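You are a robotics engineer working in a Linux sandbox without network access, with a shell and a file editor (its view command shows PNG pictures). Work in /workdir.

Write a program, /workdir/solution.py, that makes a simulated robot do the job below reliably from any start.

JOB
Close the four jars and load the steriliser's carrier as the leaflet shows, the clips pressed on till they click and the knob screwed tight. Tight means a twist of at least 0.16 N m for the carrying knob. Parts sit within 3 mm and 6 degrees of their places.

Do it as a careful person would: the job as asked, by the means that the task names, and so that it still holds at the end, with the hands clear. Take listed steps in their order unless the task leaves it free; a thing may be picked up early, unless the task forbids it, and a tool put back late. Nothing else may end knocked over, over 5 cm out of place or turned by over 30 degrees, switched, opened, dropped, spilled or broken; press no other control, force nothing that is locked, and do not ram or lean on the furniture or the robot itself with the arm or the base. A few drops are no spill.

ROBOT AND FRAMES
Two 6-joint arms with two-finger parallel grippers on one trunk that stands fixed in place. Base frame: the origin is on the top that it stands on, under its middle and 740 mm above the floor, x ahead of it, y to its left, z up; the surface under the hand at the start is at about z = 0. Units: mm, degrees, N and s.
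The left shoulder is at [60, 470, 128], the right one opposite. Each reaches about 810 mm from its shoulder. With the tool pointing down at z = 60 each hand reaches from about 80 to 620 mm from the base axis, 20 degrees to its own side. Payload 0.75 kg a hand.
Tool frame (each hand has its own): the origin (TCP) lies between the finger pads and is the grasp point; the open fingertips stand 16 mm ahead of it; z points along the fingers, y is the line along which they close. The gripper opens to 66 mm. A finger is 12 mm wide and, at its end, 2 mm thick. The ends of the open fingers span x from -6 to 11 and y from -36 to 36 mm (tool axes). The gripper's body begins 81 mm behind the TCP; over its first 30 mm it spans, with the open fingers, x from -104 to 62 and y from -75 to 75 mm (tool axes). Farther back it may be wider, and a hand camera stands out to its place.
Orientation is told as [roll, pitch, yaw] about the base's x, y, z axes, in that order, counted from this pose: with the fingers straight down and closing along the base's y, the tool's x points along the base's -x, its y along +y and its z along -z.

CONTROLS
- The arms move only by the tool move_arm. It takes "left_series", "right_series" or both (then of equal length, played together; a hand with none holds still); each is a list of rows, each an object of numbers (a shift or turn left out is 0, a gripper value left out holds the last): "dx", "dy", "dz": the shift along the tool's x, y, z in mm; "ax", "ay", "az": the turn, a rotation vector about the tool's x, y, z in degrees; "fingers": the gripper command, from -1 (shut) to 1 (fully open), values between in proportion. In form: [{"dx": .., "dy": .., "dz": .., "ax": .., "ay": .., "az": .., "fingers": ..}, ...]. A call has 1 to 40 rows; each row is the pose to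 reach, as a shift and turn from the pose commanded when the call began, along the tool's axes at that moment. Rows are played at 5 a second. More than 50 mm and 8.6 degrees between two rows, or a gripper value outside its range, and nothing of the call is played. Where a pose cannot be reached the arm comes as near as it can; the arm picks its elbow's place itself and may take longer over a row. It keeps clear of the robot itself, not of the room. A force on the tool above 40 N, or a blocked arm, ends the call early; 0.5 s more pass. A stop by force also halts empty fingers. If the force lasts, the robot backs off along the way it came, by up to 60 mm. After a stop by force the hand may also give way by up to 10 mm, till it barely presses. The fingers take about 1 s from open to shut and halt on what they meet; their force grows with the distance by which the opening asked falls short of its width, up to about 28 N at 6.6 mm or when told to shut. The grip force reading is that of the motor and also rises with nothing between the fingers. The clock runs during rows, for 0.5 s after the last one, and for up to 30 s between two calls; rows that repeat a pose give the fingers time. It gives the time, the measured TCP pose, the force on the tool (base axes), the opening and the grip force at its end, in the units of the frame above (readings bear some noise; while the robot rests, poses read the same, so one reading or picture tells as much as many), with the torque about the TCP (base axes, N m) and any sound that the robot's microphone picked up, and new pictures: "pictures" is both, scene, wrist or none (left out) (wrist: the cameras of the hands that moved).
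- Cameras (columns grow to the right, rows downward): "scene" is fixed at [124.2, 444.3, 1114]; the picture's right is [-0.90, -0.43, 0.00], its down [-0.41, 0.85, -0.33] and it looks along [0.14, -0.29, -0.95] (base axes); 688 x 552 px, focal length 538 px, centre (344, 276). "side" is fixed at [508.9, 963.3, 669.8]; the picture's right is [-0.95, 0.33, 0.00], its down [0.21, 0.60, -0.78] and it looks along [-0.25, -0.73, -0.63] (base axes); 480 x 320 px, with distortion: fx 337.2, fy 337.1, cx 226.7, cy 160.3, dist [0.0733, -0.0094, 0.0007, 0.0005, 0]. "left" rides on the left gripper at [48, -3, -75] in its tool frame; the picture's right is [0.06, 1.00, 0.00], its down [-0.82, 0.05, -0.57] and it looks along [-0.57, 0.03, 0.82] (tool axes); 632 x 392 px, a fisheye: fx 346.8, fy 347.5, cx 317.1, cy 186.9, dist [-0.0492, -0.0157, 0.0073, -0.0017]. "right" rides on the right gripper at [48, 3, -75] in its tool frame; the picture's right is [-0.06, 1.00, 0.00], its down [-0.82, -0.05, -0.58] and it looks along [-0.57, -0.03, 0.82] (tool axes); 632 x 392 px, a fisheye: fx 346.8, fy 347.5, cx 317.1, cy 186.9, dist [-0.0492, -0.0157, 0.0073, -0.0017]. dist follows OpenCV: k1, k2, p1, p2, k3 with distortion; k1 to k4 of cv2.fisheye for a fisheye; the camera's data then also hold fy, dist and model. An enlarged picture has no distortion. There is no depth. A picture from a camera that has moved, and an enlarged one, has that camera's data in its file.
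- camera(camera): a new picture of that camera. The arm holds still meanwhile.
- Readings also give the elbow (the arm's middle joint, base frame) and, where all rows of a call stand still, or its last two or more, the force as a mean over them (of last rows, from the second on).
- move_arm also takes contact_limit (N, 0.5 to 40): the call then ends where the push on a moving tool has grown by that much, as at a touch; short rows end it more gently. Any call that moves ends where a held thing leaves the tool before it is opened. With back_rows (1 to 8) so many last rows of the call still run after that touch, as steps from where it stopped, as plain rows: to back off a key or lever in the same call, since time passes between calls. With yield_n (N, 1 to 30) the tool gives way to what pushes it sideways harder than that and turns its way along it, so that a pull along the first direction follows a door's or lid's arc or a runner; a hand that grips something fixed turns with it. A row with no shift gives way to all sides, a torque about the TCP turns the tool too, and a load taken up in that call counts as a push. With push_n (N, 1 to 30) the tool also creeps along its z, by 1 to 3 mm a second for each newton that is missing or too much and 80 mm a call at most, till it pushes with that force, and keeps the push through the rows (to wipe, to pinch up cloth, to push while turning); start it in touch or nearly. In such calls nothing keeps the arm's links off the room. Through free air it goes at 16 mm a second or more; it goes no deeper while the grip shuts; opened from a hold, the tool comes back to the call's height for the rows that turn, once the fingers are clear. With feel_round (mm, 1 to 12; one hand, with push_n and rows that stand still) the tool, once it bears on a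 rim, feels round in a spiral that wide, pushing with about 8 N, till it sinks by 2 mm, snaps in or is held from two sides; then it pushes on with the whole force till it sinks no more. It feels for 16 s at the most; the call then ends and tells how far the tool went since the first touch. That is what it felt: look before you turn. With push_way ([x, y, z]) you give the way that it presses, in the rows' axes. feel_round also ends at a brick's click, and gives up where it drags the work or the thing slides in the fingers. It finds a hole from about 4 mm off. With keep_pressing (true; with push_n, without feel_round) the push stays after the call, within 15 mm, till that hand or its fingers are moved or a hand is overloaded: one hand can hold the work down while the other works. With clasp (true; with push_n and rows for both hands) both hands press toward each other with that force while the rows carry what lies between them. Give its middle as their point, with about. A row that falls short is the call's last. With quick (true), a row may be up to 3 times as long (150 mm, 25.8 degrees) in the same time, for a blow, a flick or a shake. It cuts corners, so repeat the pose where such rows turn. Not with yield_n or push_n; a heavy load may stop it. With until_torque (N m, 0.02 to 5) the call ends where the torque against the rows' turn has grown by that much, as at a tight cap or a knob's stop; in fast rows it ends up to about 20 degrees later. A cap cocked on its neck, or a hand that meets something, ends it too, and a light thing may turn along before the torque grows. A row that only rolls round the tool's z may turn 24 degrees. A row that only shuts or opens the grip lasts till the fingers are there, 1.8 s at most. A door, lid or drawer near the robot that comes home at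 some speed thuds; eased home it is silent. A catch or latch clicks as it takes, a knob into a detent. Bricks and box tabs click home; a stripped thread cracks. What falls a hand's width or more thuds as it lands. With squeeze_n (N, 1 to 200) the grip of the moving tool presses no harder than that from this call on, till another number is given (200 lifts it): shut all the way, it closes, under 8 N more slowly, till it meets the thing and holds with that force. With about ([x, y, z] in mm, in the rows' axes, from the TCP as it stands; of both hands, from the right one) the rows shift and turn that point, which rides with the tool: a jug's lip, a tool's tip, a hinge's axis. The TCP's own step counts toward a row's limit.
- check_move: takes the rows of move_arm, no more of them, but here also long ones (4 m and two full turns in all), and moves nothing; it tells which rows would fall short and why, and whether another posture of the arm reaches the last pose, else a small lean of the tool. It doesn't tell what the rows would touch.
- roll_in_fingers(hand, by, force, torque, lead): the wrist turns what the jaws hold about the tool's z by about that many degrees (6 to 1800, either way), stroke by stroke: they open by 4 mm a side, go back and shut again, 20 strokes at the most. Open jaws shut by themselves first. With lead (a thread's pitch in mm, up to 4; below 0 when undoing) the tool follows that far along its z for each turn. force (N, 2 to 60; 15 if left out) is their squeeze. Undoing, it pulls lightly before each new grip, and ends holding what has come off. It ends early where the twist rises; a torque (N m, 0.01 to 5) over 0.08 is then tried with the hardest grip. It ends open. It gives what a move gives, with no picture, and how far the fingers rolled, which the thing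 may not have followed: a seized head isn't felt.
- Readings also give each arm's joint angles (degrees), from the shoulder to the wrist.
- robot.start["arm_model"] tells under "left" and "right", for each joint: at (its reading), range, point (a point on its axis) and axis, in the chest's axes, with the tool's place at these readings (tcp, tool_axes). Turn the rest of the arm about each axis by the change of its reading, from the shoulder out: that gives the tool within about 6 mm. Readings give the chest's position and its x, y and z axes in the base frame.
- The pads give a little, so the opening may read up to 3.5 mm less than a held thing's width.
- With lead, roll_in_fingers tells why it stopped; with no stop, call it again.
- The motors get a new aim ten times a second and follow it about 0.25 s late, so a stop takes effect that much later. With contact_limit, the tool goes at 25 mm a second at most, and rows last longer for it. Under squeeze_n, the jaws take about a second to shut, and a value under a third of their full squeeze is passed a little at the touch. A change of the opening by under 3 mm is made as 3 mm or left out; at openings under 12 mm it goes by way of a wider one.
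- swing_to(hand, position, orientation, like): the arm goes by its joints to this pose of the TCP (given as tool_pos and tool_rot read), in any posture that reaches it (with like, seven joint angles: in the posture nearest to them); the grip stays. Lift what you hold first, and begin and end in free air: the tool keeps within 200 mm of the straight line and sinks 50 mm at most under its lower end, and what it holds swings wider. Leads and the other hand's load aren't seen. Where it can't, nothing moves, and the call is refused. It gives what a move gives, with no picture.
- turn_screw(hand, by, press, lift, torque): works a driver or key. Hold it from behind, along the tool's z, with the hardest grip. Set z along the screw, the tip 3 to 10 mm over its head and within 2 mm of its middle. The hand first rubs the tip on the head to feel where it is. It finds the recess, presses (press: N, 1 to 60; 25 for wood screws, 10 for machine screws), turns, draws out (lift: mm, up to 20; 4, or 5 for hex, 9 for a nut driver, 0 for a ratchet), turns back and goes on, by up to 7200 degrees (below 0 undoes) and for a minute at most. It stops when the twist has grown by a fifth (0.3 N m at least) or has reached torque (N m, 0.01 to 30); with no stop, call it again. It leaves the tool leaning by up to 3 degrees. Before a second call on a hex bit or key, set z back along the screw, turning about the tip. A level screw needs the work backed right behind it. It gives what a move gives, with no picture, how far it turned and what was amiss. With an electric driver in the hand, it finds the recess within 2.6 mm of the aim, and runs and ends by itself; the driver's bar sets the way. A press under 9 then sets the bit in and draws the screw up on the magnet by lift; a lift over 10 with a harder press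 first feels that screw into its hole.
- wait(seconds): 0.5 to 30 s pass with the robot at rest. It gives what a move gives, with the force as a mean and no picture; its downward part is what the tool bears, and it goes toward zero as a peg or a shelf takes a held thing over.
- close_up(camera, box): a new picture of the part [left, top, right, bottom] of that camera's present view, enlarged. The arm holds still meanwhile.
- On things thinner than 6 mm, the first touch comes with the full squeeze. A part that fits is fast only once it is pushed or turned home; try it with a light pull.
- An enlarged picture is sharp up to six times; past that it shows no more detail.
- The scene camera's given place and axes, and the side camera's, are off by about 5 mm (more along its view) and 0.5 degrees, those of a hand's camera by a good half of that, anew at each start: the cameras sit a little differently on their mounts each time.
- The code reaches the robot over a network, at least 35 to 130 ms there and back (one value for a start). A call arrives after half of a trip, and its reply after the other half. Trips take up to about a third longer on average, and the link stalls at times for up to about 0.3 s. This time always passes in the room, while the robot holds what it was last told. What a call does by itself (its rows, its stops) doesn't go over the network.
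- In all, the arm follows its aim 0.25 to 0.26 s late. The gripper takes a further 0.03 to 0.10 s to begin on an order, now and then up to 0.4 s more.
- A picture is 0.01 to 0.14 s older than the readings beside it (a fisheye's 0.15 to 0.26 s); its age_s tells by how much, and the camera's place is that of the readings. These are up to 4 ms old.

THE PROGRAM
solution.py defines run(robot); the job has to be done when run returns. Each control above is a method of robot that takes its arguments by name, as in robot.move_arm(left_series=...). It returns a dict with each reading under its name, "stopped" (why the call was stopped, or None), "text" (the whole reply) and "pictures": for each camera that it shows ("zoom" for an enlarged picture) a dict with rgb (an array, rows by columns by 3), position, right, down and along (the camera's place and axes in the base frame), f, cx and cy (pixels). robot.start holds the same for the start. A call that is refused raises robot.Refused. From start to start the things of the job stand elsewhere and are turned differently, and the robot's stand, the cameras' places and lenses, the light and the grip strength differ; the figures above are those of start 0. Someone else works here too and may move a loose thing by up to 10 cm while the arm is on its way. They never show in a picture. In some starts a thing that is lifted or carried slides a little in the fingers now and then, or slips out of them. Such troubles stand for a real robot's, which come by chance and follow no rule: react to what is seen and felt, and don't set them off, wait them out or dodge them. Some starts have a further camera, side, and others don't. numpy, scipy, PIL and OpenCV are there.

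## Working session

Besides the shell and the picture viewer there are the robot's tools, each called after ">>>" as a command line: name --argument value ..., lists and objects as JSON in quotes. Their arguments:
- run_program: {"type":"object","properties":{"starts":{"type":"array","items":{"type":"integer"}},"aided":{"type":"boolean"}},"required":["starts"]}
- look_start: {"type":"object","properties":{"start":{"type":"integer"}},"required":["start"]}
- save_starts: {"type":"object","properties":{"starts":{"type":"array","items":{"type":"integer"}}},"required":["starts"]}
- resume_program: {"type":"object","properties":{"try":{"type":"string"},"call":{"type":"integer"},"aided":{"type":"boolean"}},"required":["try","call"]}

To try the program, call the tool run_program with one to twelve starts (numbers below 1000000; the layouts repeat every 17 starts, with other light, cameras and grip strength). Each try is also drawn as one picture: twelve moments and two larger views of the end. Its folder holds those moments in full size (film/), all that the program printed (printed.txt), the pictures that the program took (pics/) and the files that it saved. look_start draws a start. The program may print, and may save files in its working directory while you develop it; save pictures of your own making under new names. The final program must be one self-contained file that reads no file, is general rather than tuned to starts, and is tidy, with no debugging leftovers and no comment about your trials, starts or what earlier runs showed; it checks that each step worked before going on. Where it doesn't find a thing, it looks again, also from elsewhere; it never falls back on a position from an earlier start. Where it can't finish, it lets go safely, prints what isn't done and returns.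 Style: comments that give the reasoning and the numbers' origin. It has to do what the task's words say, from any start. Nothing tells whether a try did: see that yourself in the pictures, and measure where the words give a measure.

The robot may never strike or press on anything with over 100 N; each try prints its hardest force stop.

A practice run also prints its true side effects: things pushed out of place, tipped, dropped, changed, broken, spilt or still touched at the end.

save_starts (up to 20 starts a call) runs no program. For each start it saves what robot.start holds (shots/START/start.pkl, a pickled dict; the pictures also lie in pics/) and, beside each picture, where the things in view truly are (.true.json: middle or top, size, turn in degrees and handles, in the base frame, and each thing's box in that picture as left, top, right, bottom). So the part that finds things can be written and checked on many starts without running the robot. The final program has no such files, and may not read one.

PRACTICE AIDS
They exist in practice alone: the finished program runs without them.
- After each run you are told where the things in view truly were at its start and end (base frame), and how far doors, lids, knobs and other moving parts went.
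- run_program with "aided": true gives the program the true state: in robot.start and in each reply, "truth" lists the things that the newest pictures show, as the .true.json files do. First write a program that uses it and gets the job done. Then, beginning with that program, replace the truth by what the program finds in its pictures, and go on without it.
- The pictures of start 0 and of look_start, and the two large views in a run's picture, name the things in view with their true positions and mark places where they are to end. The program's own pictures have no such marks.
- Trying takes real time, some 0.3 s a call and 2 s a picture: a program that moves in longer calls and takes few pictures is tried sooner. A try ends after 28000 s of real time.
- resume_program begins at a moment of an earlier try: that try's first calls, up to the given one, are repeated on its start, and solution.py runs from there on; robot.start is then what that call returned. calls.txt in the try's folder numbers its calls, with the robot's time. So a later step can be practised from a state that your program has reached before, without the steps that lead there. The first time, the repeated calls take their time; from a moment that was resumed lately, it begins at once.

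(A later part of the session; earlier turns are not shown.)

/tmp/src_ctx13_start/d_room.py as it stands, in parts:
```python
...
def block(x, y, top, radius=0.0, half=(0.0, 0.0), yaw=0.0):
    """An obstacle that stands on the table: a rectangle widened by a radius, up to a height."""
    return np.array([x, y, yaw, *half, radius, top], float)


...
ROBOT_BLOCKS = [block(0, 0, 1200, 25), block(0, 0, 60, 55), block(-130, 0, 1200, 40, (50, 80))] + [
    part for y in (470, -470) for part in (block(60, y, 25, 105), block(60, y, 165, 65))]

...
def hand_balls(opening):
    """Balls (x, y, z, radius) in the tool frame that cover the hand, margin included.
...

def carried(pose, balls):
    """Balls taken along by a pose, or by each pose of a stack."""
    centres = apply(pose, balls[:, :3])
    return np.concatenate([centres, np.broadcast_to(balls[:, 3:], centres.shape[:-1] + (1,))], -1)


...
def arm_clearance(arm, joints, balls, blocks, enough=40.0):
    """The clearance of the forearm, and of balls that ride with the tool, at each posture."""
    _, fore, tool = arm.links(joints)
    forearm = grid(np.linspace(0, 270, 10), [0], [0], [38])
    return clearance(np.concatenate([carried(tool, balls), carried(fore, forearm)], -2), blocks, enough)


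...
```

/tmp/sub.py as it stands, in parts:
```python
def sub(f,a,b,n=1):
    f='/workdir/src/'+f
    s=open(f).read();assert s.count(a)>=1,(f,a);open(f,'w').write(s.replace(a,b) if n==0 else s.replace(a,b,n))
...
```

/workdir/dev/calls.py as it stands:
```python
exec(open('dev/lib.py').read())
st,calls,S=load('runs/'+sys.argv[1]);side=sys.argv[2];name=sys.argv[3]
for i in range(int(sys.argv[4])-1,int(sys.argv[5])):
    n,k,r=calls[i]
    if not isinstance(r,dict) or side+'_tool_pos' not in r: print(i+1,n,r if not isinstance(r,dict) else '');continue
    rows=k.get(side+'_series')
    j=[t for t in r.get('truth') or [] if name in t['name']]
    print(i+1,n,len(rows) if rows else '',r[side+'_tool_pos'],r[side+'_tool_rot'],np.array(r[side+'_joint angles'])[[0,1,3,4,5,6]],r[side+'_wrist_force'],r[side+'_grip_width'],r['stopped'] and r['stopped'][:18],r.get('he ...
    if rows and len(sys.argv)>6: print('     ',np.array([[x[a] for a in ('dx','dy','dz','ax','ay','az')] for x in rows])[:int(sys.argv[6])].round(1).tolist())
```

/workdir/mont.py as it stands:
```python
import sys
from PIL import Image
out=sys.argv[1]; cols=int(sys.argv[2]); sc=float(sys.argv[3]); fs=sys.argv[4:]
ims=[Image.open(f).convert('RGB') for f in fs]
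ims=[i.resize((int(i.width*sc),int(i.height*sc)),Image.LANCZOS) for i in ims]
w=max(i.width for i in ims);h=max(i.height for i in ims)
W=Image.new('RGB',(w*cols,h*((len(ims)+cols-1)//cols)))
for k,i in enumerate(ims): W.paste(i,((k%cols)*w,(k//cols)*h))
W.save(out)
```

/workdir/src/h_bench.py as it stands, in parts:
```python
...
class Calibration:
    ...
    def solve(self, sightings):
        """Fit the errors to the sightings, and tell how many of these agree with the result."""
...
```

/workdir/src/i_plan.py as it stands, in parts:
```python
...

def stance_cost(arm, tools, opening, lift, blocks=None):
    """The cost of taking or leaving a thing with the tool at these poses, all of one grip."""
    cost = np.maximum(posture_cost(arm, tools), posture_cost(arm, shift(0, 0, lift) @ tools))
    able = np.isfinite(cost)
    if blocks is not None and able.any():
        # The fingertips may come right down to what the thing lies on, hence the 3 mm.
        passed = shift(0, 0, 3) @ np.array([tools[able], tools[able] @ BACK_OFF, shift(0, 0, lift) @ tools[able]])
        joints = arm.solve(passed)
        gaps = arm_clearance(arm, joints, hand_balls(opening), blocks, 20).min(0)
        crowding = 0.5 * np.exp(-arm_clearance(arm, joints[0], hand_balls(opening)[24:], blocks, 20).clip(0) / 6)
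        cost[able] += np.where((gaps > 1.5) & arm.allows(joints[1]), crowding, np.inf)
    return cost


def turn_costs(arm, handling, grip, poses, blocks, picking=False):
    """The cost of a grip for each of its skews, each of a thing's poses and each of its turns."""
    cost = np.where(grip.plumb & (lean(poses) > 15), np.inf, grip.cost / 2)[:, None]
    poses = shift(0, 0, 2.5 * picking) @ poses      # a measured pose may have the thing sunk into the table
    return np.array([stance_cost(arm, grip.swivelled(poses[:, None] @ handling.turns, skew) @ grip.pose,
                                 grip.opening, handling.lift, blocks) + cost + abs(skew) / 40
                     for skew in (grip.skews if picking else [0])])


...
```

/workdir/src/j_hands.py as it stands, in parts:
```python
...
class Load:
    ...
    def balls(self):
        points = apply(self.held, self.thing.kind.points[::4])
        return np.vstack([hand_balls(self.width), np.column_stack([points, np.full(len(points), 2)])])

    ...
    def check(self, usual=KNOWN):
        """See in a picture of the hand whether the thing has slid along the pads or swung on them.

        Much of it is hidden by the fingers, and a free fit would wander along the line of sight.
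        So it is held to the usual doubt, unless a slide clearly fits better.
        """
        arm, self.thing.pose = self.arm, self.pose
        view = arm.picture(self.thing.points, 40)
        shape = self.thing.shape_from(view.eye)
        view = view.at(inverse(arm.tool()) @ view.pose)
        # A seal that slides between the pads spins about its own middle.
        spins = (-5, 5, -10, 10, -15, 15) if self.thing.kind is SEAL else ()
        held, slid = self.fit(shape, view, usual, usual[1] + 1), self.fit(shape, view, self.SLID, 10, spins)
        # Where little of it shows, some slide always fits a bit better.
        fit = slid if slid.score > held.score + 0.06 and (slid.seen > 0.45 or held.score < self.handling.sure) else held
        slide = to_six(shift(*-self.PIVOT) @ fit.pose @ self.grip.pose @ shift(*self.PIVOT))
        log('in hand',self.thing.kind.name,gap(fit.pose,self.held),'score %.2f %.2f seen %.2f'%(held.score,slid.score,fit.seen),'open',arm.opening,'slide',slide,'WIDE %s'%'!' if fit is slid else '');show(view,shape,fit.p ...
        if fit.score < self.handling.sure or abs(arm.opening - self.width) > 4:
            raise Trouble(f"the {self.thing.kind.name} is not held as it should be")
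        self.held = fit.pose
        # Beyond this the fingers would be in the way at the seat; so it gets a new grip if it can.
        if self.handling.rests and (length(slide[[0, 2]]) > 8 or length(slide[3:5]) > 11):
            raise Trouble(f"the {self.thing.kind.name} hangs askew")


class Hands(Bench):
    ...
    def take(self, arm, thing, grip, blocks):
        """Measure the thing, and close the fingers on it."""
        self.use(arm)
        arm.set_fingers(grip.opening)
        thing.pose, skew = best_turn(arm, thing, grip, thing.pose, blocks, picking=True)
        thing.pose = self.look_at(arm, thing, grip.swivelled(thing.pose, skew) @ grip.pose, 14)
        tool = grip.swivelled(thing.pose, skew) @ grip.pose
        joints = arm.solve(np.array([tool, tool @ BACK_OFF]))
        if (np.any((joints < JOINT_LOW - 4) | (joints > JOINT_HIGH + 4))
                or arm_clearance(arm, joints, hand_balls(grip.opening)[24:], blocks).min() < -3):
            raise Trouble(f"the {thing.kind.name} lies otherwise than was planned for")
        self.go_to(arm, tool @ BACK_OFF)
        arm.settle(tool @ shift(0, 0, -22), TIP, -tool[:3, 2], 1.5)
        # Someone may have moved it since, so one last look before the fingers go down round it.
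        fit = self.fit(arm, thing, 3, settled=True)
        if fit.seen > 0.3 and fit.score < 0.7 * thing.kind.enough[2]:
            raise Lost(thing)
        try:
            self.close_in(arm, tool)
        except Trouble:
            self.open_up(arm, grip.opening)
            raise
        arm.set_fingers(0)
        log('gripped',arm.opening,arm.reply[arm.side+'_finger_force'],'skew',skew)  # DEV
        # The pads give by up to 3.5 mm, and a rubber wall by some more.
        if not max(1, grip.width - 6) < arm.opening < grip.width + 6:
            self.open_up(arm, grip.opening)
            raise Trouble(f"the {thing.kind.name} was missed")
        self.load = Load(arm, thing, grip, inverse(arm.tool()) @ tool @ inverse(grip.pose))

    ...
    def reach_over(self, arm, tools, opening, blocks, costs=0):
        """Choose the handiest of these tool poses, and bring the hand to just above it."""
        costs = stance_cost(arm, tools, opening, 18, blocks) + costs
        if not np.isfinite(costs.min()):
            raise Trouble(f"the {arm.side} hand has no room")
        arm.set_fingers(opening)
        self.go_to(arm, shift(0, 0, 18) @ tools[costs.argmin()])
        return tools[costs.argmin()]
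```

View /tmp/a.png

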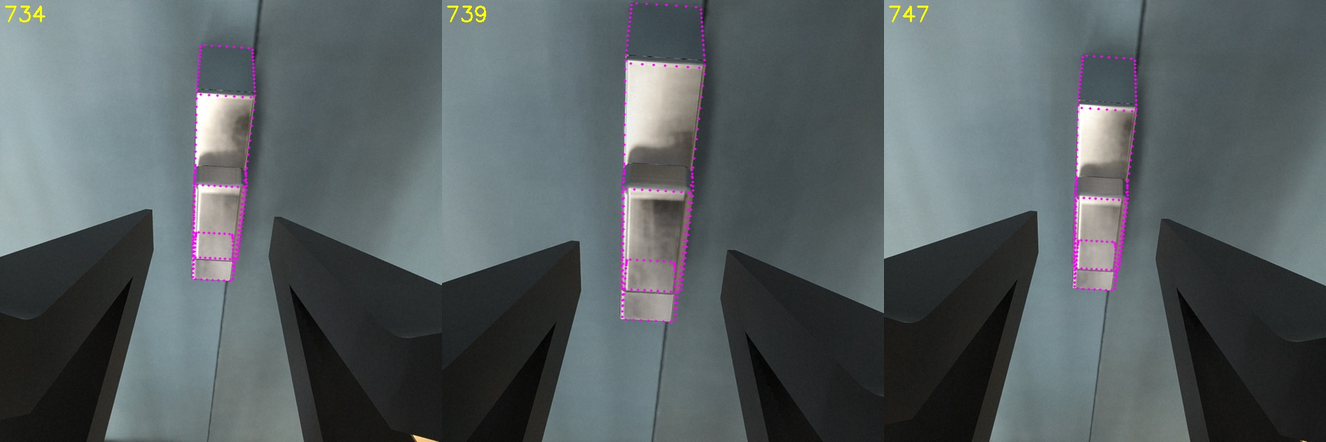

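```bash
cd /workdir && python3 - <<'E'
exec(open('dev/sub.py').read())
sub('d_room.py','block(60, y, 165, 65)','block(60, y, 180, 80)')
sub('i_plan.py','''def stance_cost(arm, tools, opening, lift, blocks=None):
    """The cost of taking or leaving a thing with the tool at these poses, all of one grip."""''','''def stance_cost(arm, tools, openings, lift, blocks=None):
    """The cost of taking or leaving a thing with the tool at these poses, open and shut."""''')
sub('i_plan.py','''        joints = arm.solve(passed)
        gaps = arm_clearance(arm, joints, hand_balls(opening), blocks, 20).min(0)
        crowding = 0.5 * np.exp(-arm_clearance(arm, joints[0], hand_balls(opening)[24:], blocks, 20).clip(0) / 6)
''','''        joints, balls = arm.solve(passed), np.unique(np.vstack([*map(hand_balls, openings)]), axis=0)
        gaps = arm_clearance(arm, joints, balls, blocks, 20).min(0)
        crowding = 0.5 * np.exp(-arm_clearance(arm, joints[0], behind_tips(balls), blocks, 20).clip(0) / 6)
''')
sub('i_plan.py','grip.opening, handling.lift, blocks)','(grip.opening, grip.width), handling.lift, blocks)')
sub('j_hands.py','hand_balls(grip.opening)[24:]','behind_tips(hand_balls(grip.opening))')
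sub('j_hands.py','stance_cost(arm, tools, opening, 18, blocks)','stance_cost(arm, tools, [opening], 18, blocks)')
sub('d_room.py','''def carried(pose, balls):''','''def behind_tips(balls):
    return balls[balls[:, 2] <= 0]


def carried(pose, balls):''')
E
grep -n "\[24:\]" src/*; show(){ echo "== $1"; awk -F'[][]' -v a=$2 -v b=$3 '$2>=a && $2<=b' runs/037_start$1/out.txt | grep -v "settle\|truth" | cut -c1-200; }; show 230 712 745;  show 230 815 840; show 234 635 661; show 232 1007 1030;  cd runs; python3 ../mont.py /tmp/a.png 4 0.5 $(ls 037_start230/v07[23]* | tail -2) $(ls 037_start230/v08[23]* | tail -2)  $(ls 037_start234/v06[56]* | head -2) 037_start232/v1024* 037_start232/v101[89]*
```

```text
== 230
[716]   down -1.5 [-0.44 -0.28  0.18] [1.7, 0.8, 7.1] None None
[718] plan [('left', 4, 45, [390.0, 440.0]), ('left', 8, 0, [435.0, 105.0])] 3.23
[724] measure clip moved [-0.35 -0.19 -0.1   0.65  0.45  0.75] score 0.72 seen 1.00
[729] measure clip moved [-0.01  0.04  0.16  0.04 -0.14  0.68] score 0.71 seen 0.63
[730]   in 8 [ 0.    0.73 -0.3 ]
[731]   in 0 [-0.25 -0.48  0.19]
[732] gripped 26.9 28.1 skew 0
[733]   lift [-0.18 -0.23 -0.71]
[735] in hand clip [-0.3   0.11  0.05  0.02  0.03 -0.19] score 0.76 0.78 seen 0.26 open 26.9 slide [-0.12 -0.26  0.4   0.02  0.14 -0.17] 
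[739] in hand clip [-0.59 -0.84  7.28  0.63 15.38  0.61] score 0.64 0.73 seen 0.47 open 26.9 slide [-3.59 -0.93  6.26  0.63 15.52  0.44] WIDE !
[739] TROUBLE the clip hangs askew ['  File "solution.py", line 2133, in carry', '    ~~~~~~~~~~^^', '    raise Trouble(f"the {self.thing.kind.name} hangs askew")']
== 230
[817]   down -1.5 [0.65 0.53 0.06] [0.9, -1.9, 4.9] None None
[819] plan [('left', 4, 45, [390.0, 440.0]), ('left', 8, 0, [435.0, 105.0])] 3.22
[824] measure clip moved [ 0.77  1.39  0.19  0.29  0.15 -1.31] score 0.69 seen 1.00
[829] measure clip moved [-0.01 -0.33 -0.16 -0.03 -0.03 -0.84] score 0.70 seen 0.64
[830]   in 8 [ 0.04 -0.03  0.71]
[831]   in 0 [ 0.39 -0.33 -0.31]
[832] gripped 26.9 28.0 skew 0
[833]   lift [0.46 0.82 0.06]
[835] in hand clip [ 0.17 -0.08  0.32 -0.02  0.32 -0.05] score 0.75 0.81 seen 0.26 open 26.9 slide [ 0.03 -0.6  -0.73  0.01  0.46  0.1 ] 
[839] in hand clip [-1.02 -0.74  8.07  0.3  14.78  0.12] score 0.69 0.76 seen 0.47 open 26.9 slide [-3.75 -1.26  5.98  0.33 15.24  0.22] WIDE !
[839] TROUBLE the clip hangs askew ['  File "solution.py", line 2133, in carry', '    ~~~~~~~~~~^^', '    raise Trouble(f"the {self.thing.kind.name} hangs askew")']
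== 234
[636] in hand clip [-0.2  -0.03 -0.08 -0.01 -0.03  0.06] score 0.61 0.81 seen 0.25 open 27.0 slide [-0.57  0.49 -0.88  0.18 -0.2   0.1 ] 
[639]   down -1.5 [-0.45 -0.43  0.46] [-1.0, -0.8, 8.5] None None
[641] plan [('left', 4, 45, [390.0, 440.0]), ('left', 8, 0, [437.0, 89.0])] 3.19
[645] measure clip moved [-0.56  1.28 -0.2   0.61  0.3   2.26] score 0.70 seen 1.00
[650] measure clip moved [ 0.29  0.48 -0.03 -0.   -0.34  1.89] score 0.72 seen 0.62
[651]   in 8 [ 0.41 -0.42  0.61]
[652]   in 0 [1.02 0.41 0.75]
[653] gripped 26.7 32.5 skew 0
[654]   lift [ 0.75 -0.12 -0.59]
[656] in hand clip [-0.61 -0.54 -0.14  0.03  0.08 -0.51] score 0.75 0.74 seen 0.25 open 26.7 slide [ 0.35  0.44 -0.03 -0.1  -0.3  -0.4 ] 
[660] in hand clip [ 2.99 -0.71  4.49 -0.21 15.68  0.17] score 0.34 0.82 seen 0.51 open 26.7 slide [ 0.41 -0.3   3.01 -0.36 15.38 -0.21] WIDE !
[660] TROUBLE the clip hangs askew ['  File "solution.py", line 2133, in carry', '    ~~~~~~~~~~^^', '    raise Trouble(f"the {self.thing.kind.name} hangs askew")']
== 232
[1007] PLACED clip [0. 0. 0.] 0.0 0.0 t 1768.2
[1007] plan [('right', 22, 0, [510.0, -434.0]), ('right', 4, 45, [341.0, -90.0])] 3.67
[1011] measure clip moved [ 1.15 -0.79  0.04  0.34 -0.34 -1.41] score 0.70 seen 1.00
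[1016] measure clip moved [-0.01  0.    0.75 -0.07  0.15  0.  ] score 0.77 seen 0.91
[1017]   in 8 [-0.1  -0.55  0.65]
[1018]   in 0 [ 0.17 -1.69 -1.26]
[1021] gripped 10.8 32.8 skew 0
[1022]   lift [-0.87 -0.02  0.62]
[1024] in hand clip [ 0.39 -0.91 -0.05 -0.19 -0.06 -1.8 ] score 0.32 0.31 seen 0.77 open 10.8 slide [-0.28  3.96 -1.64 -0.29 -0.4  -2.13] 
[1024] TROUBLE the clip is not held as it should be ['  File "solution.py", line 2069, in take', '    ~~~~~~~~~~~~~~~^^^^^^^^^^', '    raise Trouble(f"the {self.thing.kind.name} is not held as it shou
[1029] plan [('right', 19, 30, [473.0, -435.0]), ('right', 4, 45, [470.0, -440.0]), ('right', 8, 0, [436.0, -90.0])] 4.96Traceback (most recent call last):
  File "/workdir/runs/../mont.py", line 4, in <module>
    ims=[Image.open(f).convert('RGB') for f in fs]
         ~~~~~~~~~~^^^
    fp = builtins.open(filename, "rb")
FileNotFoundError: [Errno 2] No such file or directory: '037_start232/v101[89]*'
```

View /tmp/a.png

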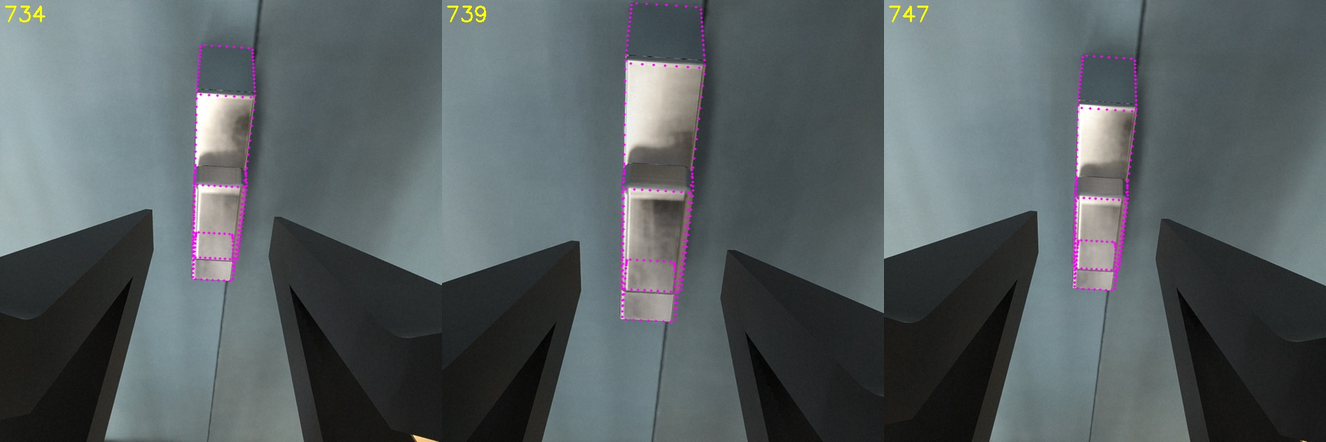

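```bash
cd /workdir/runs; python3 ../mont.py /tmp/a.png 4 0.5 037_start230/v0735* 037_start230/v0739* 037_start230/v0835* 037_start230/v0839* 037_start234/v0656* 037_start234/v0660* 037_start232/v1016* 037_start232/v1024*; cd ..; python3 dev/calls.py 037_start230 left clip 733 742;python3 dev/calls.py 037_start234 left clip 654 660
```

```text
733 move_arm 7 [445.3, 369.9, 49.3] [-2.7, -44.7, 123.5] [ 26.   39.4  76.5 -23.9 102.3 151.4] [1.8, -0.8, -5.3] 26.9 None  [435.0, 390.0, 40.0]
734 wait  [445.5, 369.8, 49.6] [-2.7, -44.7, 123.5] [ 26.   39.4  76.4 -23.9 102.3 151.4] [2.1, -0.9, -6.1] 26.9 None  [435.0, 390.0, 40.0]
735 close_up 
736 move_arm 22 [429.0, 393.9, 101.3] [44.4, -5.3, 34.2] [ 24.5  30.2  82.1 -25.7 104.6  62.6] [7.4, -4.7, -2.7] 26.9 None  [427.0, 414.0, 87.0]
737 move_arm 22 [401.5, 420.7, 72.2] [2.4, 43.8, -57.8] [ 22.7  26.1  95.1 -25.8  95.2 -30. ] [10.2, -4.2, -3.4] 26.9 None  [396.0, 432.0, 52.0]
738 wait  [401.4, 420.8, 72.3] [2.4, 43.8, -57.8] [ 22.7  26.   95.1 -25.8  95.2 -30. ] [7.9, -5.1, -3.1] 26.9 None  [396.0, 432.0, 52.0]
739 close_up 
740 move_arm 3 [401.3, 420.9, 72.4] [2.5, 43.8, -57.8] [ 22.7  26.   95.1 -25.8  95.2 -30. ] [8.6, -3.9, -2.8] 26.9 None  [396.0, 432.0, 52.0]
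741 move_arm 15 [421.6, 403.5, 95.6] [42.4, 15.7, 12.0] [ 23.9  28.7  86.  -26.  102.1  32.8] [-9.1, 4.6, -0.2] 26.9 None  [421.0, 421.0, 79.0]
742 move_arm 15 [438.5, 383.1, 121.9] [34.0, -31.6, 67.0] [ 25.2  31.6  75.7 -26.  109.8 101.4] [-9.8, 4.9, -0.5] 26.9 None  [433.0, 404.0, 111.0]
654 move_arm 7 [426.2, 307.5, 49.8] [1.4, -43.3, 92.7] [ 38.3  34.7  84.4 -30.1  93.2 138.8] [0.8, -1.5, -5.0] 26.7 None  [650.0, -128.0, 7.0]
655 wait  [426.4, 307.4, 50.2] [1.3, -43.2, 92.8] [ 38.3  34.6  84.4 -30.1  93.2 138.8] [0.5, -0.8, -5.6] 26.7 None  [650.0, -128.0, 7.0]
656 close_up 
657 move_arm 21 [426.0, 396.5, 101.7] [42.7, -3.5, 25.4] [ 25.6  26.5  87.4 -27.8  99.2  56.2] [9.2, -2.9, -0.4] 26.7 None  [650.0, -128.0, 7.0]
658 move_arm 21 [389.9, 435.6, 70.9] [-2.3, 43.8, -59.9] [ 20.2  24.7  97.7 -24.3  94.9 -32.6] [9.6, -3.3, -2.3] 26.7 None  [650.0, -128.0, 7.0]
659 wait  [389.8, 435.6, 71.0] [-2.3, 43.8, -59.9] [ 20.2  24.7  97.7 -24.3  94.9 -32.6] [9.1, -3.1, -2.5] 26.7 None  [650.0, -128.0, 7.0]
660 close_up 
```

View /tmp/a.png

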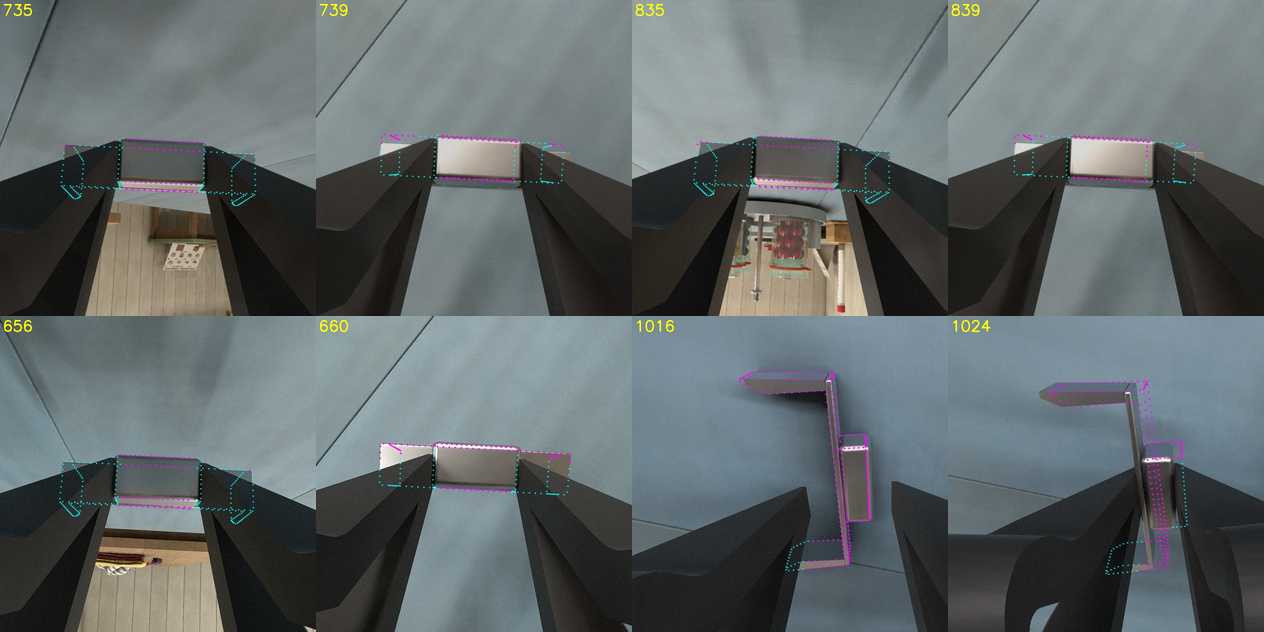

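```bash
cd /workdir && python3 - <<'E'
exec(open('dev/sub.py').read())
sub('j_hands.py','''        fit = slid if slid.score > held.score + 0.06 and (slid.seen > 0.45 or held.score < self.handling.sure) else held
''','''        telling = min(held.seen, slid.seen) > 0.4 or held.score < self.handling.sure
        fit = slid if telling and slid.score > held.score + 0.06 else held
''')
E
show(){ echo "== $1"; awk -F'[][]' -v a=$2 -v b=$3 '$2>=a && $2<=b' runs/037_start$1/out.txt | grep -v "truth" | cut -c1-200; }; show 230 1030 1100; python3 dev/calls.py 037_start230 right knob 1072 1084
```

```text
== 230
[1030]   roll -75.7 0.07 [387.12  58.88 170.43] [4.7, -6.6, -0.1] None None
[1031]   roll -0.6 0.05 [387.13  58.08 170.22] [-4.8, 6.1, -6.7] None None
[1032]   roll 74.4 0.02 [386.53  58.08 170.13] [11.2, -14.0, 2.7] None None
[1033]   roll 149.7 0.06 [386.32  58.97 169.84] [-6.1, 8.7, -3.6] None None
[1038]   settle [-0.5  -0.91 -0.02]
[1040]   settle [ 0.68  0.09 -0.12]
[1042]   roll -75.6 0.06 [386.72  58.58 166.56] [13.3, -15.9, 4.7] None None
[1043]   roll -0.4 0.05 [386.72  58.58 166.36] [11.6, -14.9, 4.8] None None
[1044]   roll 74.4 0.04 [387.02  58.58 166.16] [11.7, -15.8, 4.0] None None
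[1045]   roll 149.5 0.07 [386.92  58.58 165.96] [11.8, -16.7, 4.1] None None
[1050]   settle [-0.41 -0.62  0.52]
[1052]   roll -75.6 0.1 [386.62  58.47 165.95] [-2.2, 3.7, -5.0] None None
[1053]   roll -0.6 0.05 [386.72  58.67 165.76] [7.0, -9.7, 0.5] None None
[1054]   roll 74.5 0.04 [387.02  58.77 165.46] [12.9, -16.0, 4.7] None None
[1055]   roll 149.3 0.03 [386.92  58.57 165.45] [-6.1, 9.6, -11.5] None None
[1060]   settle [0.38 0.08 0.46]
[1062]   roll -75.6 0.04 [386.53  58.37 164.75] [10.4, -15.3, 3.8] None None
[1063]   roll -0.7 0.04 [386.53  58.47 164.55] [11.8, -14.3, 4.4] None None
[1064]   roll 74.3 0.01 [386.72  58.67 164.25] [13.8, -17.3, 4.1] None None
[1065]   roll 149.5 0.07 [386.72  58.67 164.15] [-5.0, 5.4, -8.0] None None
[1070]   settle [ 0.97  0.48 -0.09]
[1072]   settle [-0.12 -0.12 -0.38]
[1074]   roll -75.8 0.06 [386.23  58.36 162.66] [11.4, -15.5, 2.3] None None
[1075]   roll -0.6 0.05 [386.52  58.96 162.56] [13.1, -15.3, 5.2] None None
[1076]   roll 73.8 0.17 [387.41  59.17 162.37] [6.6, -8.4, -0.5] None None
[1077]   roll 148.0 0.3 [395.18  59.01 166.94] [12.8, -14.3, 0.2] None None
[1081] SURPRISE [-1.83  0.25  0.39 -0.68 -1.47 -2.29] [-49.6   37.35  43.63   0.98  95.67   2.29]
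[1082] TROUBLE the left hand has met something ['  File "solution.py", line 534, in settle', '    ~~~~~~~~~~~~~~~^^^^^^^^^^^^^^^^^^^^^^^^^^^^^', '    raise Trouble(f"the {self.side} hand has met somet
[1086] measure knob moved [-0.19 -0.13 -0.8  -0.03  0.02 -0.4 ] score 0.90 seen 1.00
[1086] KNOB left 0.0 -150 150 [ 0.34 -0.25  1.23]
[1091]   settle [ 0.17  0.6  -0.56]
[1093]   roll -147.1 0.26 [386.7   59.86 162.38] [4.6, -5.1, 6.6] stopped in row 2 (left hand): the torque grew by the amount asked; the commanded pose is now the measured one None
[1099]   settle [ 0.36  0.8  -1.33]
1072 swing_to  [59.5, -637.4, 272.3] [0.3, 1.0, -90.0] [-90.4 -34.8 112.6   0.3 103.2  -0.4] [-0.6, 0.2, -0.7] 48.6 None  []
1073 move_arm  [59.5, -637.4, 272.3] [0.3, 1.0, -90.0] [-90.4 -34.8 112.6   0.3 103.2  -0.4] [0.4, -0.9, -0.5] 48.6 None  []
1074 move_arm  [59.5, -637.4, 272.3] [0.3, 1.0, -90.0] [-90.4 -34.8 112.6   0.3 103.2  -0.4] [-0.3, 0.0, -0.2] 48.6 None  []
1075 move_arm  [59.5, -637.4, 272.3] [0.3, 1.0, -90.0] [-90.4 -34.8 112.6   0.3 103.2  -0.4] [-0.1, 0.5, 0.1] 48.6 None  []
1076 move_arm  [59.5, -637.4, 272.3] [0.3, 1.0, -90.0] [-90.4 -34.8 112.6   0.3 103.2  -0.4] [-0.3, -0.5, 0.3] 48.6 None  []
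1077 move_arm  [59.5, -637.4, 272.3] [0.3, 1.0, -90.0] [-90.4 -34.8 112.6   0.3 103.2  -0.4] [0.0, -0.8, -0.8] 48.6 None  []
1078 move_arm  [59.5, -637.4, 272.3] [0.3, 1.0, -90.0] [-90.4 -34.8 112.6   0.3 103.2  -0.4] [0.0, -0.4, 0.7] 48.6 None  []
1079 swing_to  [59.5, -637.4, 272.3] [0.3, 1.0, -90.0] [-90.4 -34.8 112.6   0.3 103.2  -0.4] [0.1, 0.0, -0.2] 48.6 None  []
1080 move_arm  [59.5, -637.4, 272.3] [0.3, 1.0, -90.0] [-90.4 -34.8 112.6   0.3 103.2  -0.4] [-0.2, -0.1, 0.7] 48.6 None  []
1081 move_arm  [59.5, -637.4, 272.3] [0.3, 1.0, -90.0] [-90.4 -34.8 112.6   0.3 103.2  -0.4] [-0.2, 0.2, 0.8] 48.6 None  []
1082 swing_to  [59.5, -637.4, 272.3] [0.3, 1.0, -90.0] [-90.4 -34.8 112.6   0.3 103.2  -0.4] [-0.3, 0.3, -0.6] 48.6 None  []
1083 move_arm  [59.5, -637.4, 272.3] [0.3, 1.0, -90.0] [-90.4 -34.8 112.6   0.3 103.2  -0.4] [1.0, 0.1, -1.0] 48.6 None  []
1084 move_arm  [59.5, -637.4, 272.3] [0.3, 1.0, -90.0] [-90.4 -34.8 112.6   0.3 103.2  -0.4] [0.6, 0.4, 0.1] 48.6 None  []
```

```bash
cd /workdir && python3 dev/calls.py 037_start230 left carrier 1074 1125 | cut -c1-190;  awk -F'[][]' '$2>=1099 && $2<=1130' runs/037_start230/out.txt | cut -c1-150; grep -h -B1 -A0 "roll.*stopped\|roll [-0-9.]* 0\.[2-9]" runs/03[5-7]*/out.txt | grep roll | cut -c1-100 | head -80
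```

```text
1074 move_arm 6 [387.8, 46.9, 163.2] [-1.2, -0.5, 23.5] [52.3 38.5 44.4 -0.1 95.9 75.7] [11.4, -15.5, 2.3] 34.7 None  [390.0, 50.0, 74.0]
1075 move_arm 6 [388.1, 47.5, 163.1] [0.2, -1.3, -51.6] [52.2 38.3 44.7 -0.2 95.7  0.6] [13.1, -15.3, 5.2] 34.7 None  [390.0, 50.0, 74.0]
1076 move_arm 6 [389.0, 47.7, 162.9] [1.2, -0.1, -125.9] [ 52.2  38.5  44.4  -0.2  95.9 -73.8] [6.6, -8.4, -0.5] 34.7 None  [390.0, 50.0, 74.0]
1077 move_arm 6 [396.8, 47.5, 167.6] [1.3, 2.6, 160.5] [  51.5   38.4   43.7   -0.3   94.9 -148.1] [12.8, -14.3, 0.2] 27.2 None  [387.0, 53.0, 77.0]
1078 move_arm 3 [399.3, 46.2, 166.9] [1.6, 3.1, 160.9] [  51.5   38.6   43.6   -0.4   94.4 -147.8] [-5.4, 7.7, -3.8] 49.3 None  [390.0, 50.0, 74.0]
1079 swing_to  [399.0, 46.4, 167.7] [1.5, 3.0, 160.9] [  51.5   38.6   43.4   -0.4   94.6 -147.8] [-4.9, 6.5, -4.1] 49.3 None  [390.0, 50.0, 74.0]
1080 move_arm 13 [402.4, 52.4, 167.7] [3.0, -0.6, -118.2] [ 50.9  38.2  44.1  -0.7  94.7 -67.4] [1.0, 2.2, -4.2] 50.0 None  [390.0, 50.0, 74.0]
1081 move_arm 12 [410.8, 63.0, 177.7] [1.1, -3.3, -51.8] [49.6 37.3 43.9 -1.  95.5 -2.3] [4.1, 2.9, 9.4] 49.0 None  [397.0, 43.0, 83.0]
1082 swing_to  [406.2, 67.0, 175.1] [0.4, -0.5, -51.2] [49.5 38.6 41.8 -0.4 99.1 -1.8] [-12.0, 25.3, 1.9] 48.3 None  [396.0, 44.0, 81.0]
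1083 move_arm 3 [406.4, 66.8, 175.2] [0.4, -0.5, -51.2] [49.5 38.7 41.7 -0.4 99.1 -1.8] [-7.7, 20.2, 5.4] 48.3 None  [396.0, 44.0, 81.0]
1084 move_arm 5 [364.5, 71.8, 177.1] [0.0, -1.1, -57.5] [52.6 29.1 57.9  0.  92.  -4.9] [10.5, -14.3, 4.1] 49.3 None  [390.0, 50.0, 74.0]
1085 wait  [364.5, 71.9, 177.2] [0.0, -1.1, -57.5] [52.6 29.1 57.9  0.1 92.  -4.9] [10.2, -13.2, 3.3] 49.3 None  [390.0, 50.0, 74.0]
1086 close_up 
1087 move_arm 14 [377.5, 60.8, 220.4] [-4.7, -0.8, 29.7] [52.2 32.  44.8 -0.1 98.5 81.8] [-3.9, 5.1, -1.9] 49.3 None  [390.0, 50.0, 74.0]
1088 move_arm 14 [391.2, 48.3, 191.3] [-0.8, 1.0, 98.6] [ 52.   40.8  34.8  -0.2 103.1 150.4] [-11.4, 13.8, -6.7] 49.3 None  [390.0, 50.0, 74.0]
1089 move_arm 15 [389.6, 47.0, 163.4] [-0.8, 0.9, 98.2] [ 52.2  38.9  43.7  -0.2  96.2 150.3] [11.2, -14.6, 3.4] 49.3 None  [390.0, 50.0, 74.0]
1090 swing_to  [390.5, 48.1, 169.0] [-0.3, 1.1, 98.0] [ 51.8  39.2  42.1   0.3  97.6 149.8] [-11.4, 13.1, -5.4] 49.3 None  [390.0, 50.0, 74.0]
1091 swing_to  [388.8, 47.2, 162.2] [-0.4, 1.1, 97.8] [ 52.   38.6  44.5   0.3  95.8 149.8] [13.3, -16.6, 3.7] 49.3 None  [390.0, 50.0, 74.0]
1092 move_arm 3 [388.2, 46.8, 162.6] [-0.6, 1.2, 98.1] [ 52.2  38.4  44.6   0.1  95.6 150.3] [-6.7, 9.2, -10.1] 34.3 None  [390.0, 50.0, 74.0]
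1093 move_arm 6 [388.3, 48.4, 162.9] [-0.5, 0.8, 95.0] [ 52.1  38.4  44.6   0.   96.  147.1] [4.6, -5.1, 6.6] 34.7 stopped in row 2 (  [390.0, 50.0, 74.0]
1094 swing_to  [388.2, 48.4, 162.9] [-0.5, 0.8, 95.1] [ 52.1  38.4  44.6   0.   96.  147.2] [-7.7, 10.5, -3.6] 34.7 None  [390.0, 50.0, 74.0]
1095 move_arm 3 [388.1, 48.4, 163.5] [-0.5, 0.8, 95.1] [ 52.1  38.4  44.4   0.   96.2 147.2] [2.1, -2.6, 0.9] 48.6 None  [390.0, 50.0, 74.0]
1096 move_arm 13 [388.7, 48.7, 162.9] [-1.0, -0.3, 14.8] [52.  38.4 44.6  0.2 95.9 66.7] [5.1, -6.1, 1.7] 48.6 None  [390.0, 50.0, 74.0]
1097 move_arm 12 [388.7, 49.2, 163.4] [0.0, -1.0, -51.9] [52.  38.4 44.6  0.  96.1  0.1] [-2.2, 3.6, -2.7] 48.6 None  [390.0, 50.0, 74.0]
1098 swing_to  [390.3, 47.7, 169.6] [-0.4, -1.4, -52.3] [51.8 39.  42.3  0.4 97.4 -0.5] [-11.4, 14.5, -5.3] 48.6 None  [390.0, 50.0, 74.0]
1099 swing_to  [389.0, 47.4, 161.4] [-0.1, -0.9, -51.8] [52.1 38.9 43.9  0.1 96.3  0.3] [13.2, -17.1, 3.4] 48.6 None  [390.0, 50.0, 74.0]
1100 swing_to  [389.6, 47.8, 168.9] [-0.6, -1.0, -52.2] [51.8 39.2 42.1  0.6 97.8 -0.4] [-10.4, 13.0, -5.4] 48.6 None  [390.0, 50.0, 74.0]
1101 swing_to  [388.4, 46.5, 162.0] [0.1, -0.9, -52.3] [52.3 39.  43.7 -0.1 96.4 -0.1] [14.0, -16.8, 4.5] 48.6 None  [390.0, 50.0, 74.0]
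1102 move_arm 3 [388.5, 46.7, 162.2] [0.2, -1.0, -52.3] [52.3 38.9 43.8 -0.2 96.3 -0.1] [12.3, -14.4, 2.4] 34.3 None  [390.0, 50.0, 74.0]
1103 move_arm 1 [388.5, 46.7, 162.2] [0.2, -1.0, -52.4] [52.3 38.9 43.9 -0.2 96.2 -0.2] [13.5, -16.3, 2.9] 34.3 None  [390.0, 50.0, 74.0]
1104 move_arm 1 [388.5, 46.7, 162.2] [0.1, -1.0, -52.4] [52.2 38.9 43.9 -0.1 96.2 -0.2] [13.3, -16.7, 3.6] 34.3 None  [390.0, 50.0, 74.0]
1105 move_arm 1 [388.5, 46.7, 162.2] [0.1, -1.1, -53.2] [52.2 38.8 44.  -0.1 96.2 -1. ] [12.9, -16.7, 4.1] 34.3 None  [390.0, 50.0, 74.0]
1106 move_arm 1 [388.5, 46.7, 162.2] [0.2, -1.1, -54.2] [52.2 38.8 44.  -0.1 96.1 -2. ] [8.4, -11.8, -0.2] 34.3 None  [390.0, 50.0, 74.0]
1107 move_arm 1 [388.5, 46.7, 162.2] [0.2, -1.1, -55.0] [52.2 38.8 44.  -0.1 96.1 -2.8] [8.2, -11.6, 0.0] 34.3 None  [390.0, 50.0, 74.0]
1108 move_arm 1 [388.5, 46.7, 162.2] [0.2, -1.1, -55.8] [52.2 38.8 44.1 -0.1 96.1 -3.7] [7.7, -12.0, 0.4] 34.3 None  [390.0, 50.0, 74.0]
1109 move_arm 1 [388.5, 46.7, 162.2] [0.2, -1.1, -56.8] [52.2 38.8 44.1 -0.1 96.1 -4.6] [8.3, -12.4, 0.2] 34.3 None  [390.0, 50.0, 74.0]
1110 move_arm 1 [388.5, 46.7, 162.2] [0.2, -1.1, -58.0] [52.2 38.8 44.1 -0.1 96.1 -5.8] [9.1, -11.6, 0.2] 34.3 None  [390.0, 50.0, 74.0]
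1111 move_arm 1 [388.5, 46.7, 162.2] [0.2, -1.1, -59.0] [52.2 38.8 44.1 -0.1 96.  -6.8] [12.2, -17.5, 3.9] 34.3 None  [390.0, 50.0, 74.0]
1112 move_arm 1 [388.5, 46.7, 162.2] [0.2, -1.1, -59.9] [52.2 38.7 44.2 -0.1 96.  -7.7] [8.3, -11.5, -0.4] 34.3 None  [390.0, 50.0, 74.0]
1113 move_arm 1 [388.5, 46.7, 162.2] [0.3, -1.1, -61.0] [52.2 38.7 44.2 -0.1 96.  -8.8] [8.4, -11.7, 0.4] 34.3 None  [390.0, 50.0, 74.0]
1114 move_arm 1 [388.5, 46.7, 162.2] [0.3, -1.1, -61.4] [52.2 38.7 44.2 -0.1 96.  -9.3] [11.9, -15.6, 4.1] 34.3 None  [390.0, 50.0, 74.0]
1115 move_arm 1 [388.5, 46.7, 162.2] [0.3, -1.2, -61.5] [52.3 38.7 44.3 -0.2 95.9 -9.3] [13.3, -17.4, 3.4] 34.3 None  [390.0, 50.0, 74.0]
1116 move_arm 3 [388.4, 46.4, 162.4] [0.4, -1.3, -65.3] [ 52.3  38.6  44.3  -0.1  95.8 -13.1] [12.1, -15.6, 3.6] 49.3 None  [390.0, 50.0, 74.0]
1117 move_arm 3 [388.3, 46.4, 162.6] [0.4, -1.3, -65.3] [ 52.3  38.6  44.4  -0.1  95.8 -13.1] [11.5, -14.3, 3.0] 49.3 None  [390.0, 50.0, 74.0]
1118 move_arm 14 [388.3, 46.4, 189.8] [0.3, -1.2, -65.3] [ 52.3  40.7  35.4  -0.1 102.8 -13.1] [-10.6, 14.2, -6.0] 49.3 None  [390.0, 50.0, 74.0]
1119 move_arm 8 [376.3, 67.7, 176.8] [0.2, -1.2, -57.6] [51.9 31.7 53.6 -0.1 93.5 -5.8] [11.6, -14.7, 4.1] 49.3 None  [390.0, 50.0, 74.0]
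1120 wait  [376.3, 67.8, 176.9] [0.2, -1.3, -57.6] [51.8 31.6 53.7 -0.1 93.4 -5.8] [10.7, -14.1, 4.2] 49.3 None  [390.0, 50.0, 74.0]
1121 close_up 
1122 move_arm 13 [164.2, 336.0, 274.5] [-0.2, 0.3, -51.9] [ 51.9 -34.7 112.    0.2 103.    0. ] [2.6, -4.0, 4.0] 49.3 None  [390.0, 50.0, 74.0]
1123 move_arm 13 [210.7, 543.6, 275.8] [0.0, 0.0, 25.6] [-26.  -35.2 112.1   0.  103.1  -0.4] [0.1, 0.1, -3.7] 49.3 None  [390.0, 50.0, 74.0]
1124 move_arm 12 [58.7, 640.0, 277.5] [0.2, -0.7, 90.0] [-90.2 -35.2 111.8  -0.2 102.8  -0.3] [1.0, 4.7, 1.9] 49.3 None  [390.0, 50.0, 74.0]
1125 move_arm  [58.7, 639.6, 277.4] [0.2, -0.7, 90.0] [-90.2 -35.3 111.8  -0.2 102.8  -0.3] [-0.8, 3.5, 2.0] 49.3 None  [390.0, 50.0, 74.0]
[1099]   settle [ 0.36  0.8  -1.33]
[1101]   settle [-0.22 -0.09 -0.73]
[1103]   tighten 0.2 0.14 None None
[1104]   tighten 0.2 0.29 None None
[1105]   tighten 1.0 0.31 None None
[1106]   tighten 2.0 0.31 None None
[1107]   tighten 2.8 0.35 None None
[1108]   tighten 3.6 0.36 None None
[1109]   tighten 4.6 0.38 None None
[1110]   tighten 5.8 0.32 None None
[1111]   tighten 6.8 0.36 None None
[1112]   tighten 7.7 0.32 None None
[1113]   tighten 8.8 0.34 None None
[1114]   tighten 9.2 0.41 None None
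[1115]   tighten 9.3 0.53 None None
[1118] TIGHT True 1 [387.05  58.06 136.18] t 1743.4
[1121] measure knob moved [-0.09 -0.06 -0.73 -0.08  0.08  0.24] score 0.89 seen 1.00
[1121] TIGHT [386.96  58.01 135.46]
[1121] plan [('right', 3, 45, [475.0, 59.0])] 2.07
[1129] measure thermometer moved [ 0.24 -0.74 -1.3  -0.32  0.01 -1.14] score 0.96 seen 1.00
[1335]   roll 74.0 0.16 [376.69  55.88 164.08] [-3.1, 4.0, -5.4] None None
[1336]   roll 139.6 0.2 [384.31  55.03 165.04] [2.1, -0.5, -0.3] stopped in row 6 (left hand): the t
[1020]   roll 74.4 0.04 [401.88  37.41 165.89] [7.8, -8.6, -0.1] None None
[1021]   roll 148.8 0.2 [402.27  35.01 167.43] [1.5, -2.7, -3.4] None None
[1094]   roll -78.4 0.28 [399.02  35.12 161.88] [-1.5, 2.1, -0.4] stopped in row 6 (left hand): the 
[1124]   roll 74.1 0.08 [200.38  20.32 159.72] [-0.5, 0.2, 4.6] None None
[1125]   roll 101.7 0.32 [201.07  20.13 159.4 ] [-0.7, 2.2, -1.1] stopped in row 4 (left hand): the 
[1096]   roll 49.3 0.03 [353.89  96.42 160.04] [-1.7, 1.1, 0.6] None None
[1097]   roll 92.9 0.29 [353.39  96.42 159.74] [5.6, -6.5, 5.6] stopped in row 5 (left hand): the to
[1096]   roll -146.4 0.26 [362.27  60.06 162.61] [9.4, -12.0, 9.0] stopped in row 2 (left hand): the
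[1100]   roll 49.4 0.05 [367.27  97.84 158.18] [0.4, 0.8, 0.9] None None
[1101]   roll 93.3 0.27 [366.07  97.54 157.89] [0.5, -0.5, 0.4] stopped in row 5 (left hand): the to
[1128]   roll -123.5 0.29 [335.78  49.5  162.36] [4.2, -6.1, 3.2] stopped in row 4 (left hand): the 
[1097]   roll 49.6 0.08 [375.21  69.04 163.46] [0.7, -1.0, -1.4] None None
[1098]   roll 95.8 0.34 [378.08  70.43 163.36] [5.6, -5.5, 4.9] stopped in row 5 (left hand): the to
[1076]   roll 73.8 0.17 [387.41  59.17 162.37] [6.6, -8.4, -0.5] None None
[1077]   roll 148.0 0.3 [395.18  59.01 166.94] [12.8, -14.3, 0.2] None None
[1093]   roll -147.1 0.26 [386.7   59.86 162.38] [4.6, -5.1, 6.6] stopped in row 2 (left hand): the 
[1095]   roll 49.5 0.08 [337.42  -1.92 164.34] [-5.7, -7.7, -5.8] None None
[1096]   roll 109.5 0.26 [333.53   2.86 165.23] [0.3, 2.4, -0.9] stopped in row 6 (right hand): the 
[1312]   roll 49.4 0.04 [387.4  -43.02 162.86] [-2.4, -3.1, -6.6] None None
[1313]   roll 96.2 0.24 [385.92 -41.63 163.31] [3.0, 5.8, 4.5] stopped in row 5 (right hand): the to
[1150]   roll 49.4 0.0 [390.34  43.02 163.13] [1.5, -0.7, -2.9] None None
[1151]   roll 94.0 0.22 [393.65  45.   163.08] [7.6, -7.7, 7.6] stopped in row 5 (left hand): the to
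[1060]   roll 74.5 0.05 [324.09   5.01 163.99] [6.9, 12.5, 1.7] None None
[1061]   roll 99.8 0.33 [325.4    4.71 164.25] [-2.5, -2.9, -0.6] stopped in row 4 (right hand): the
```

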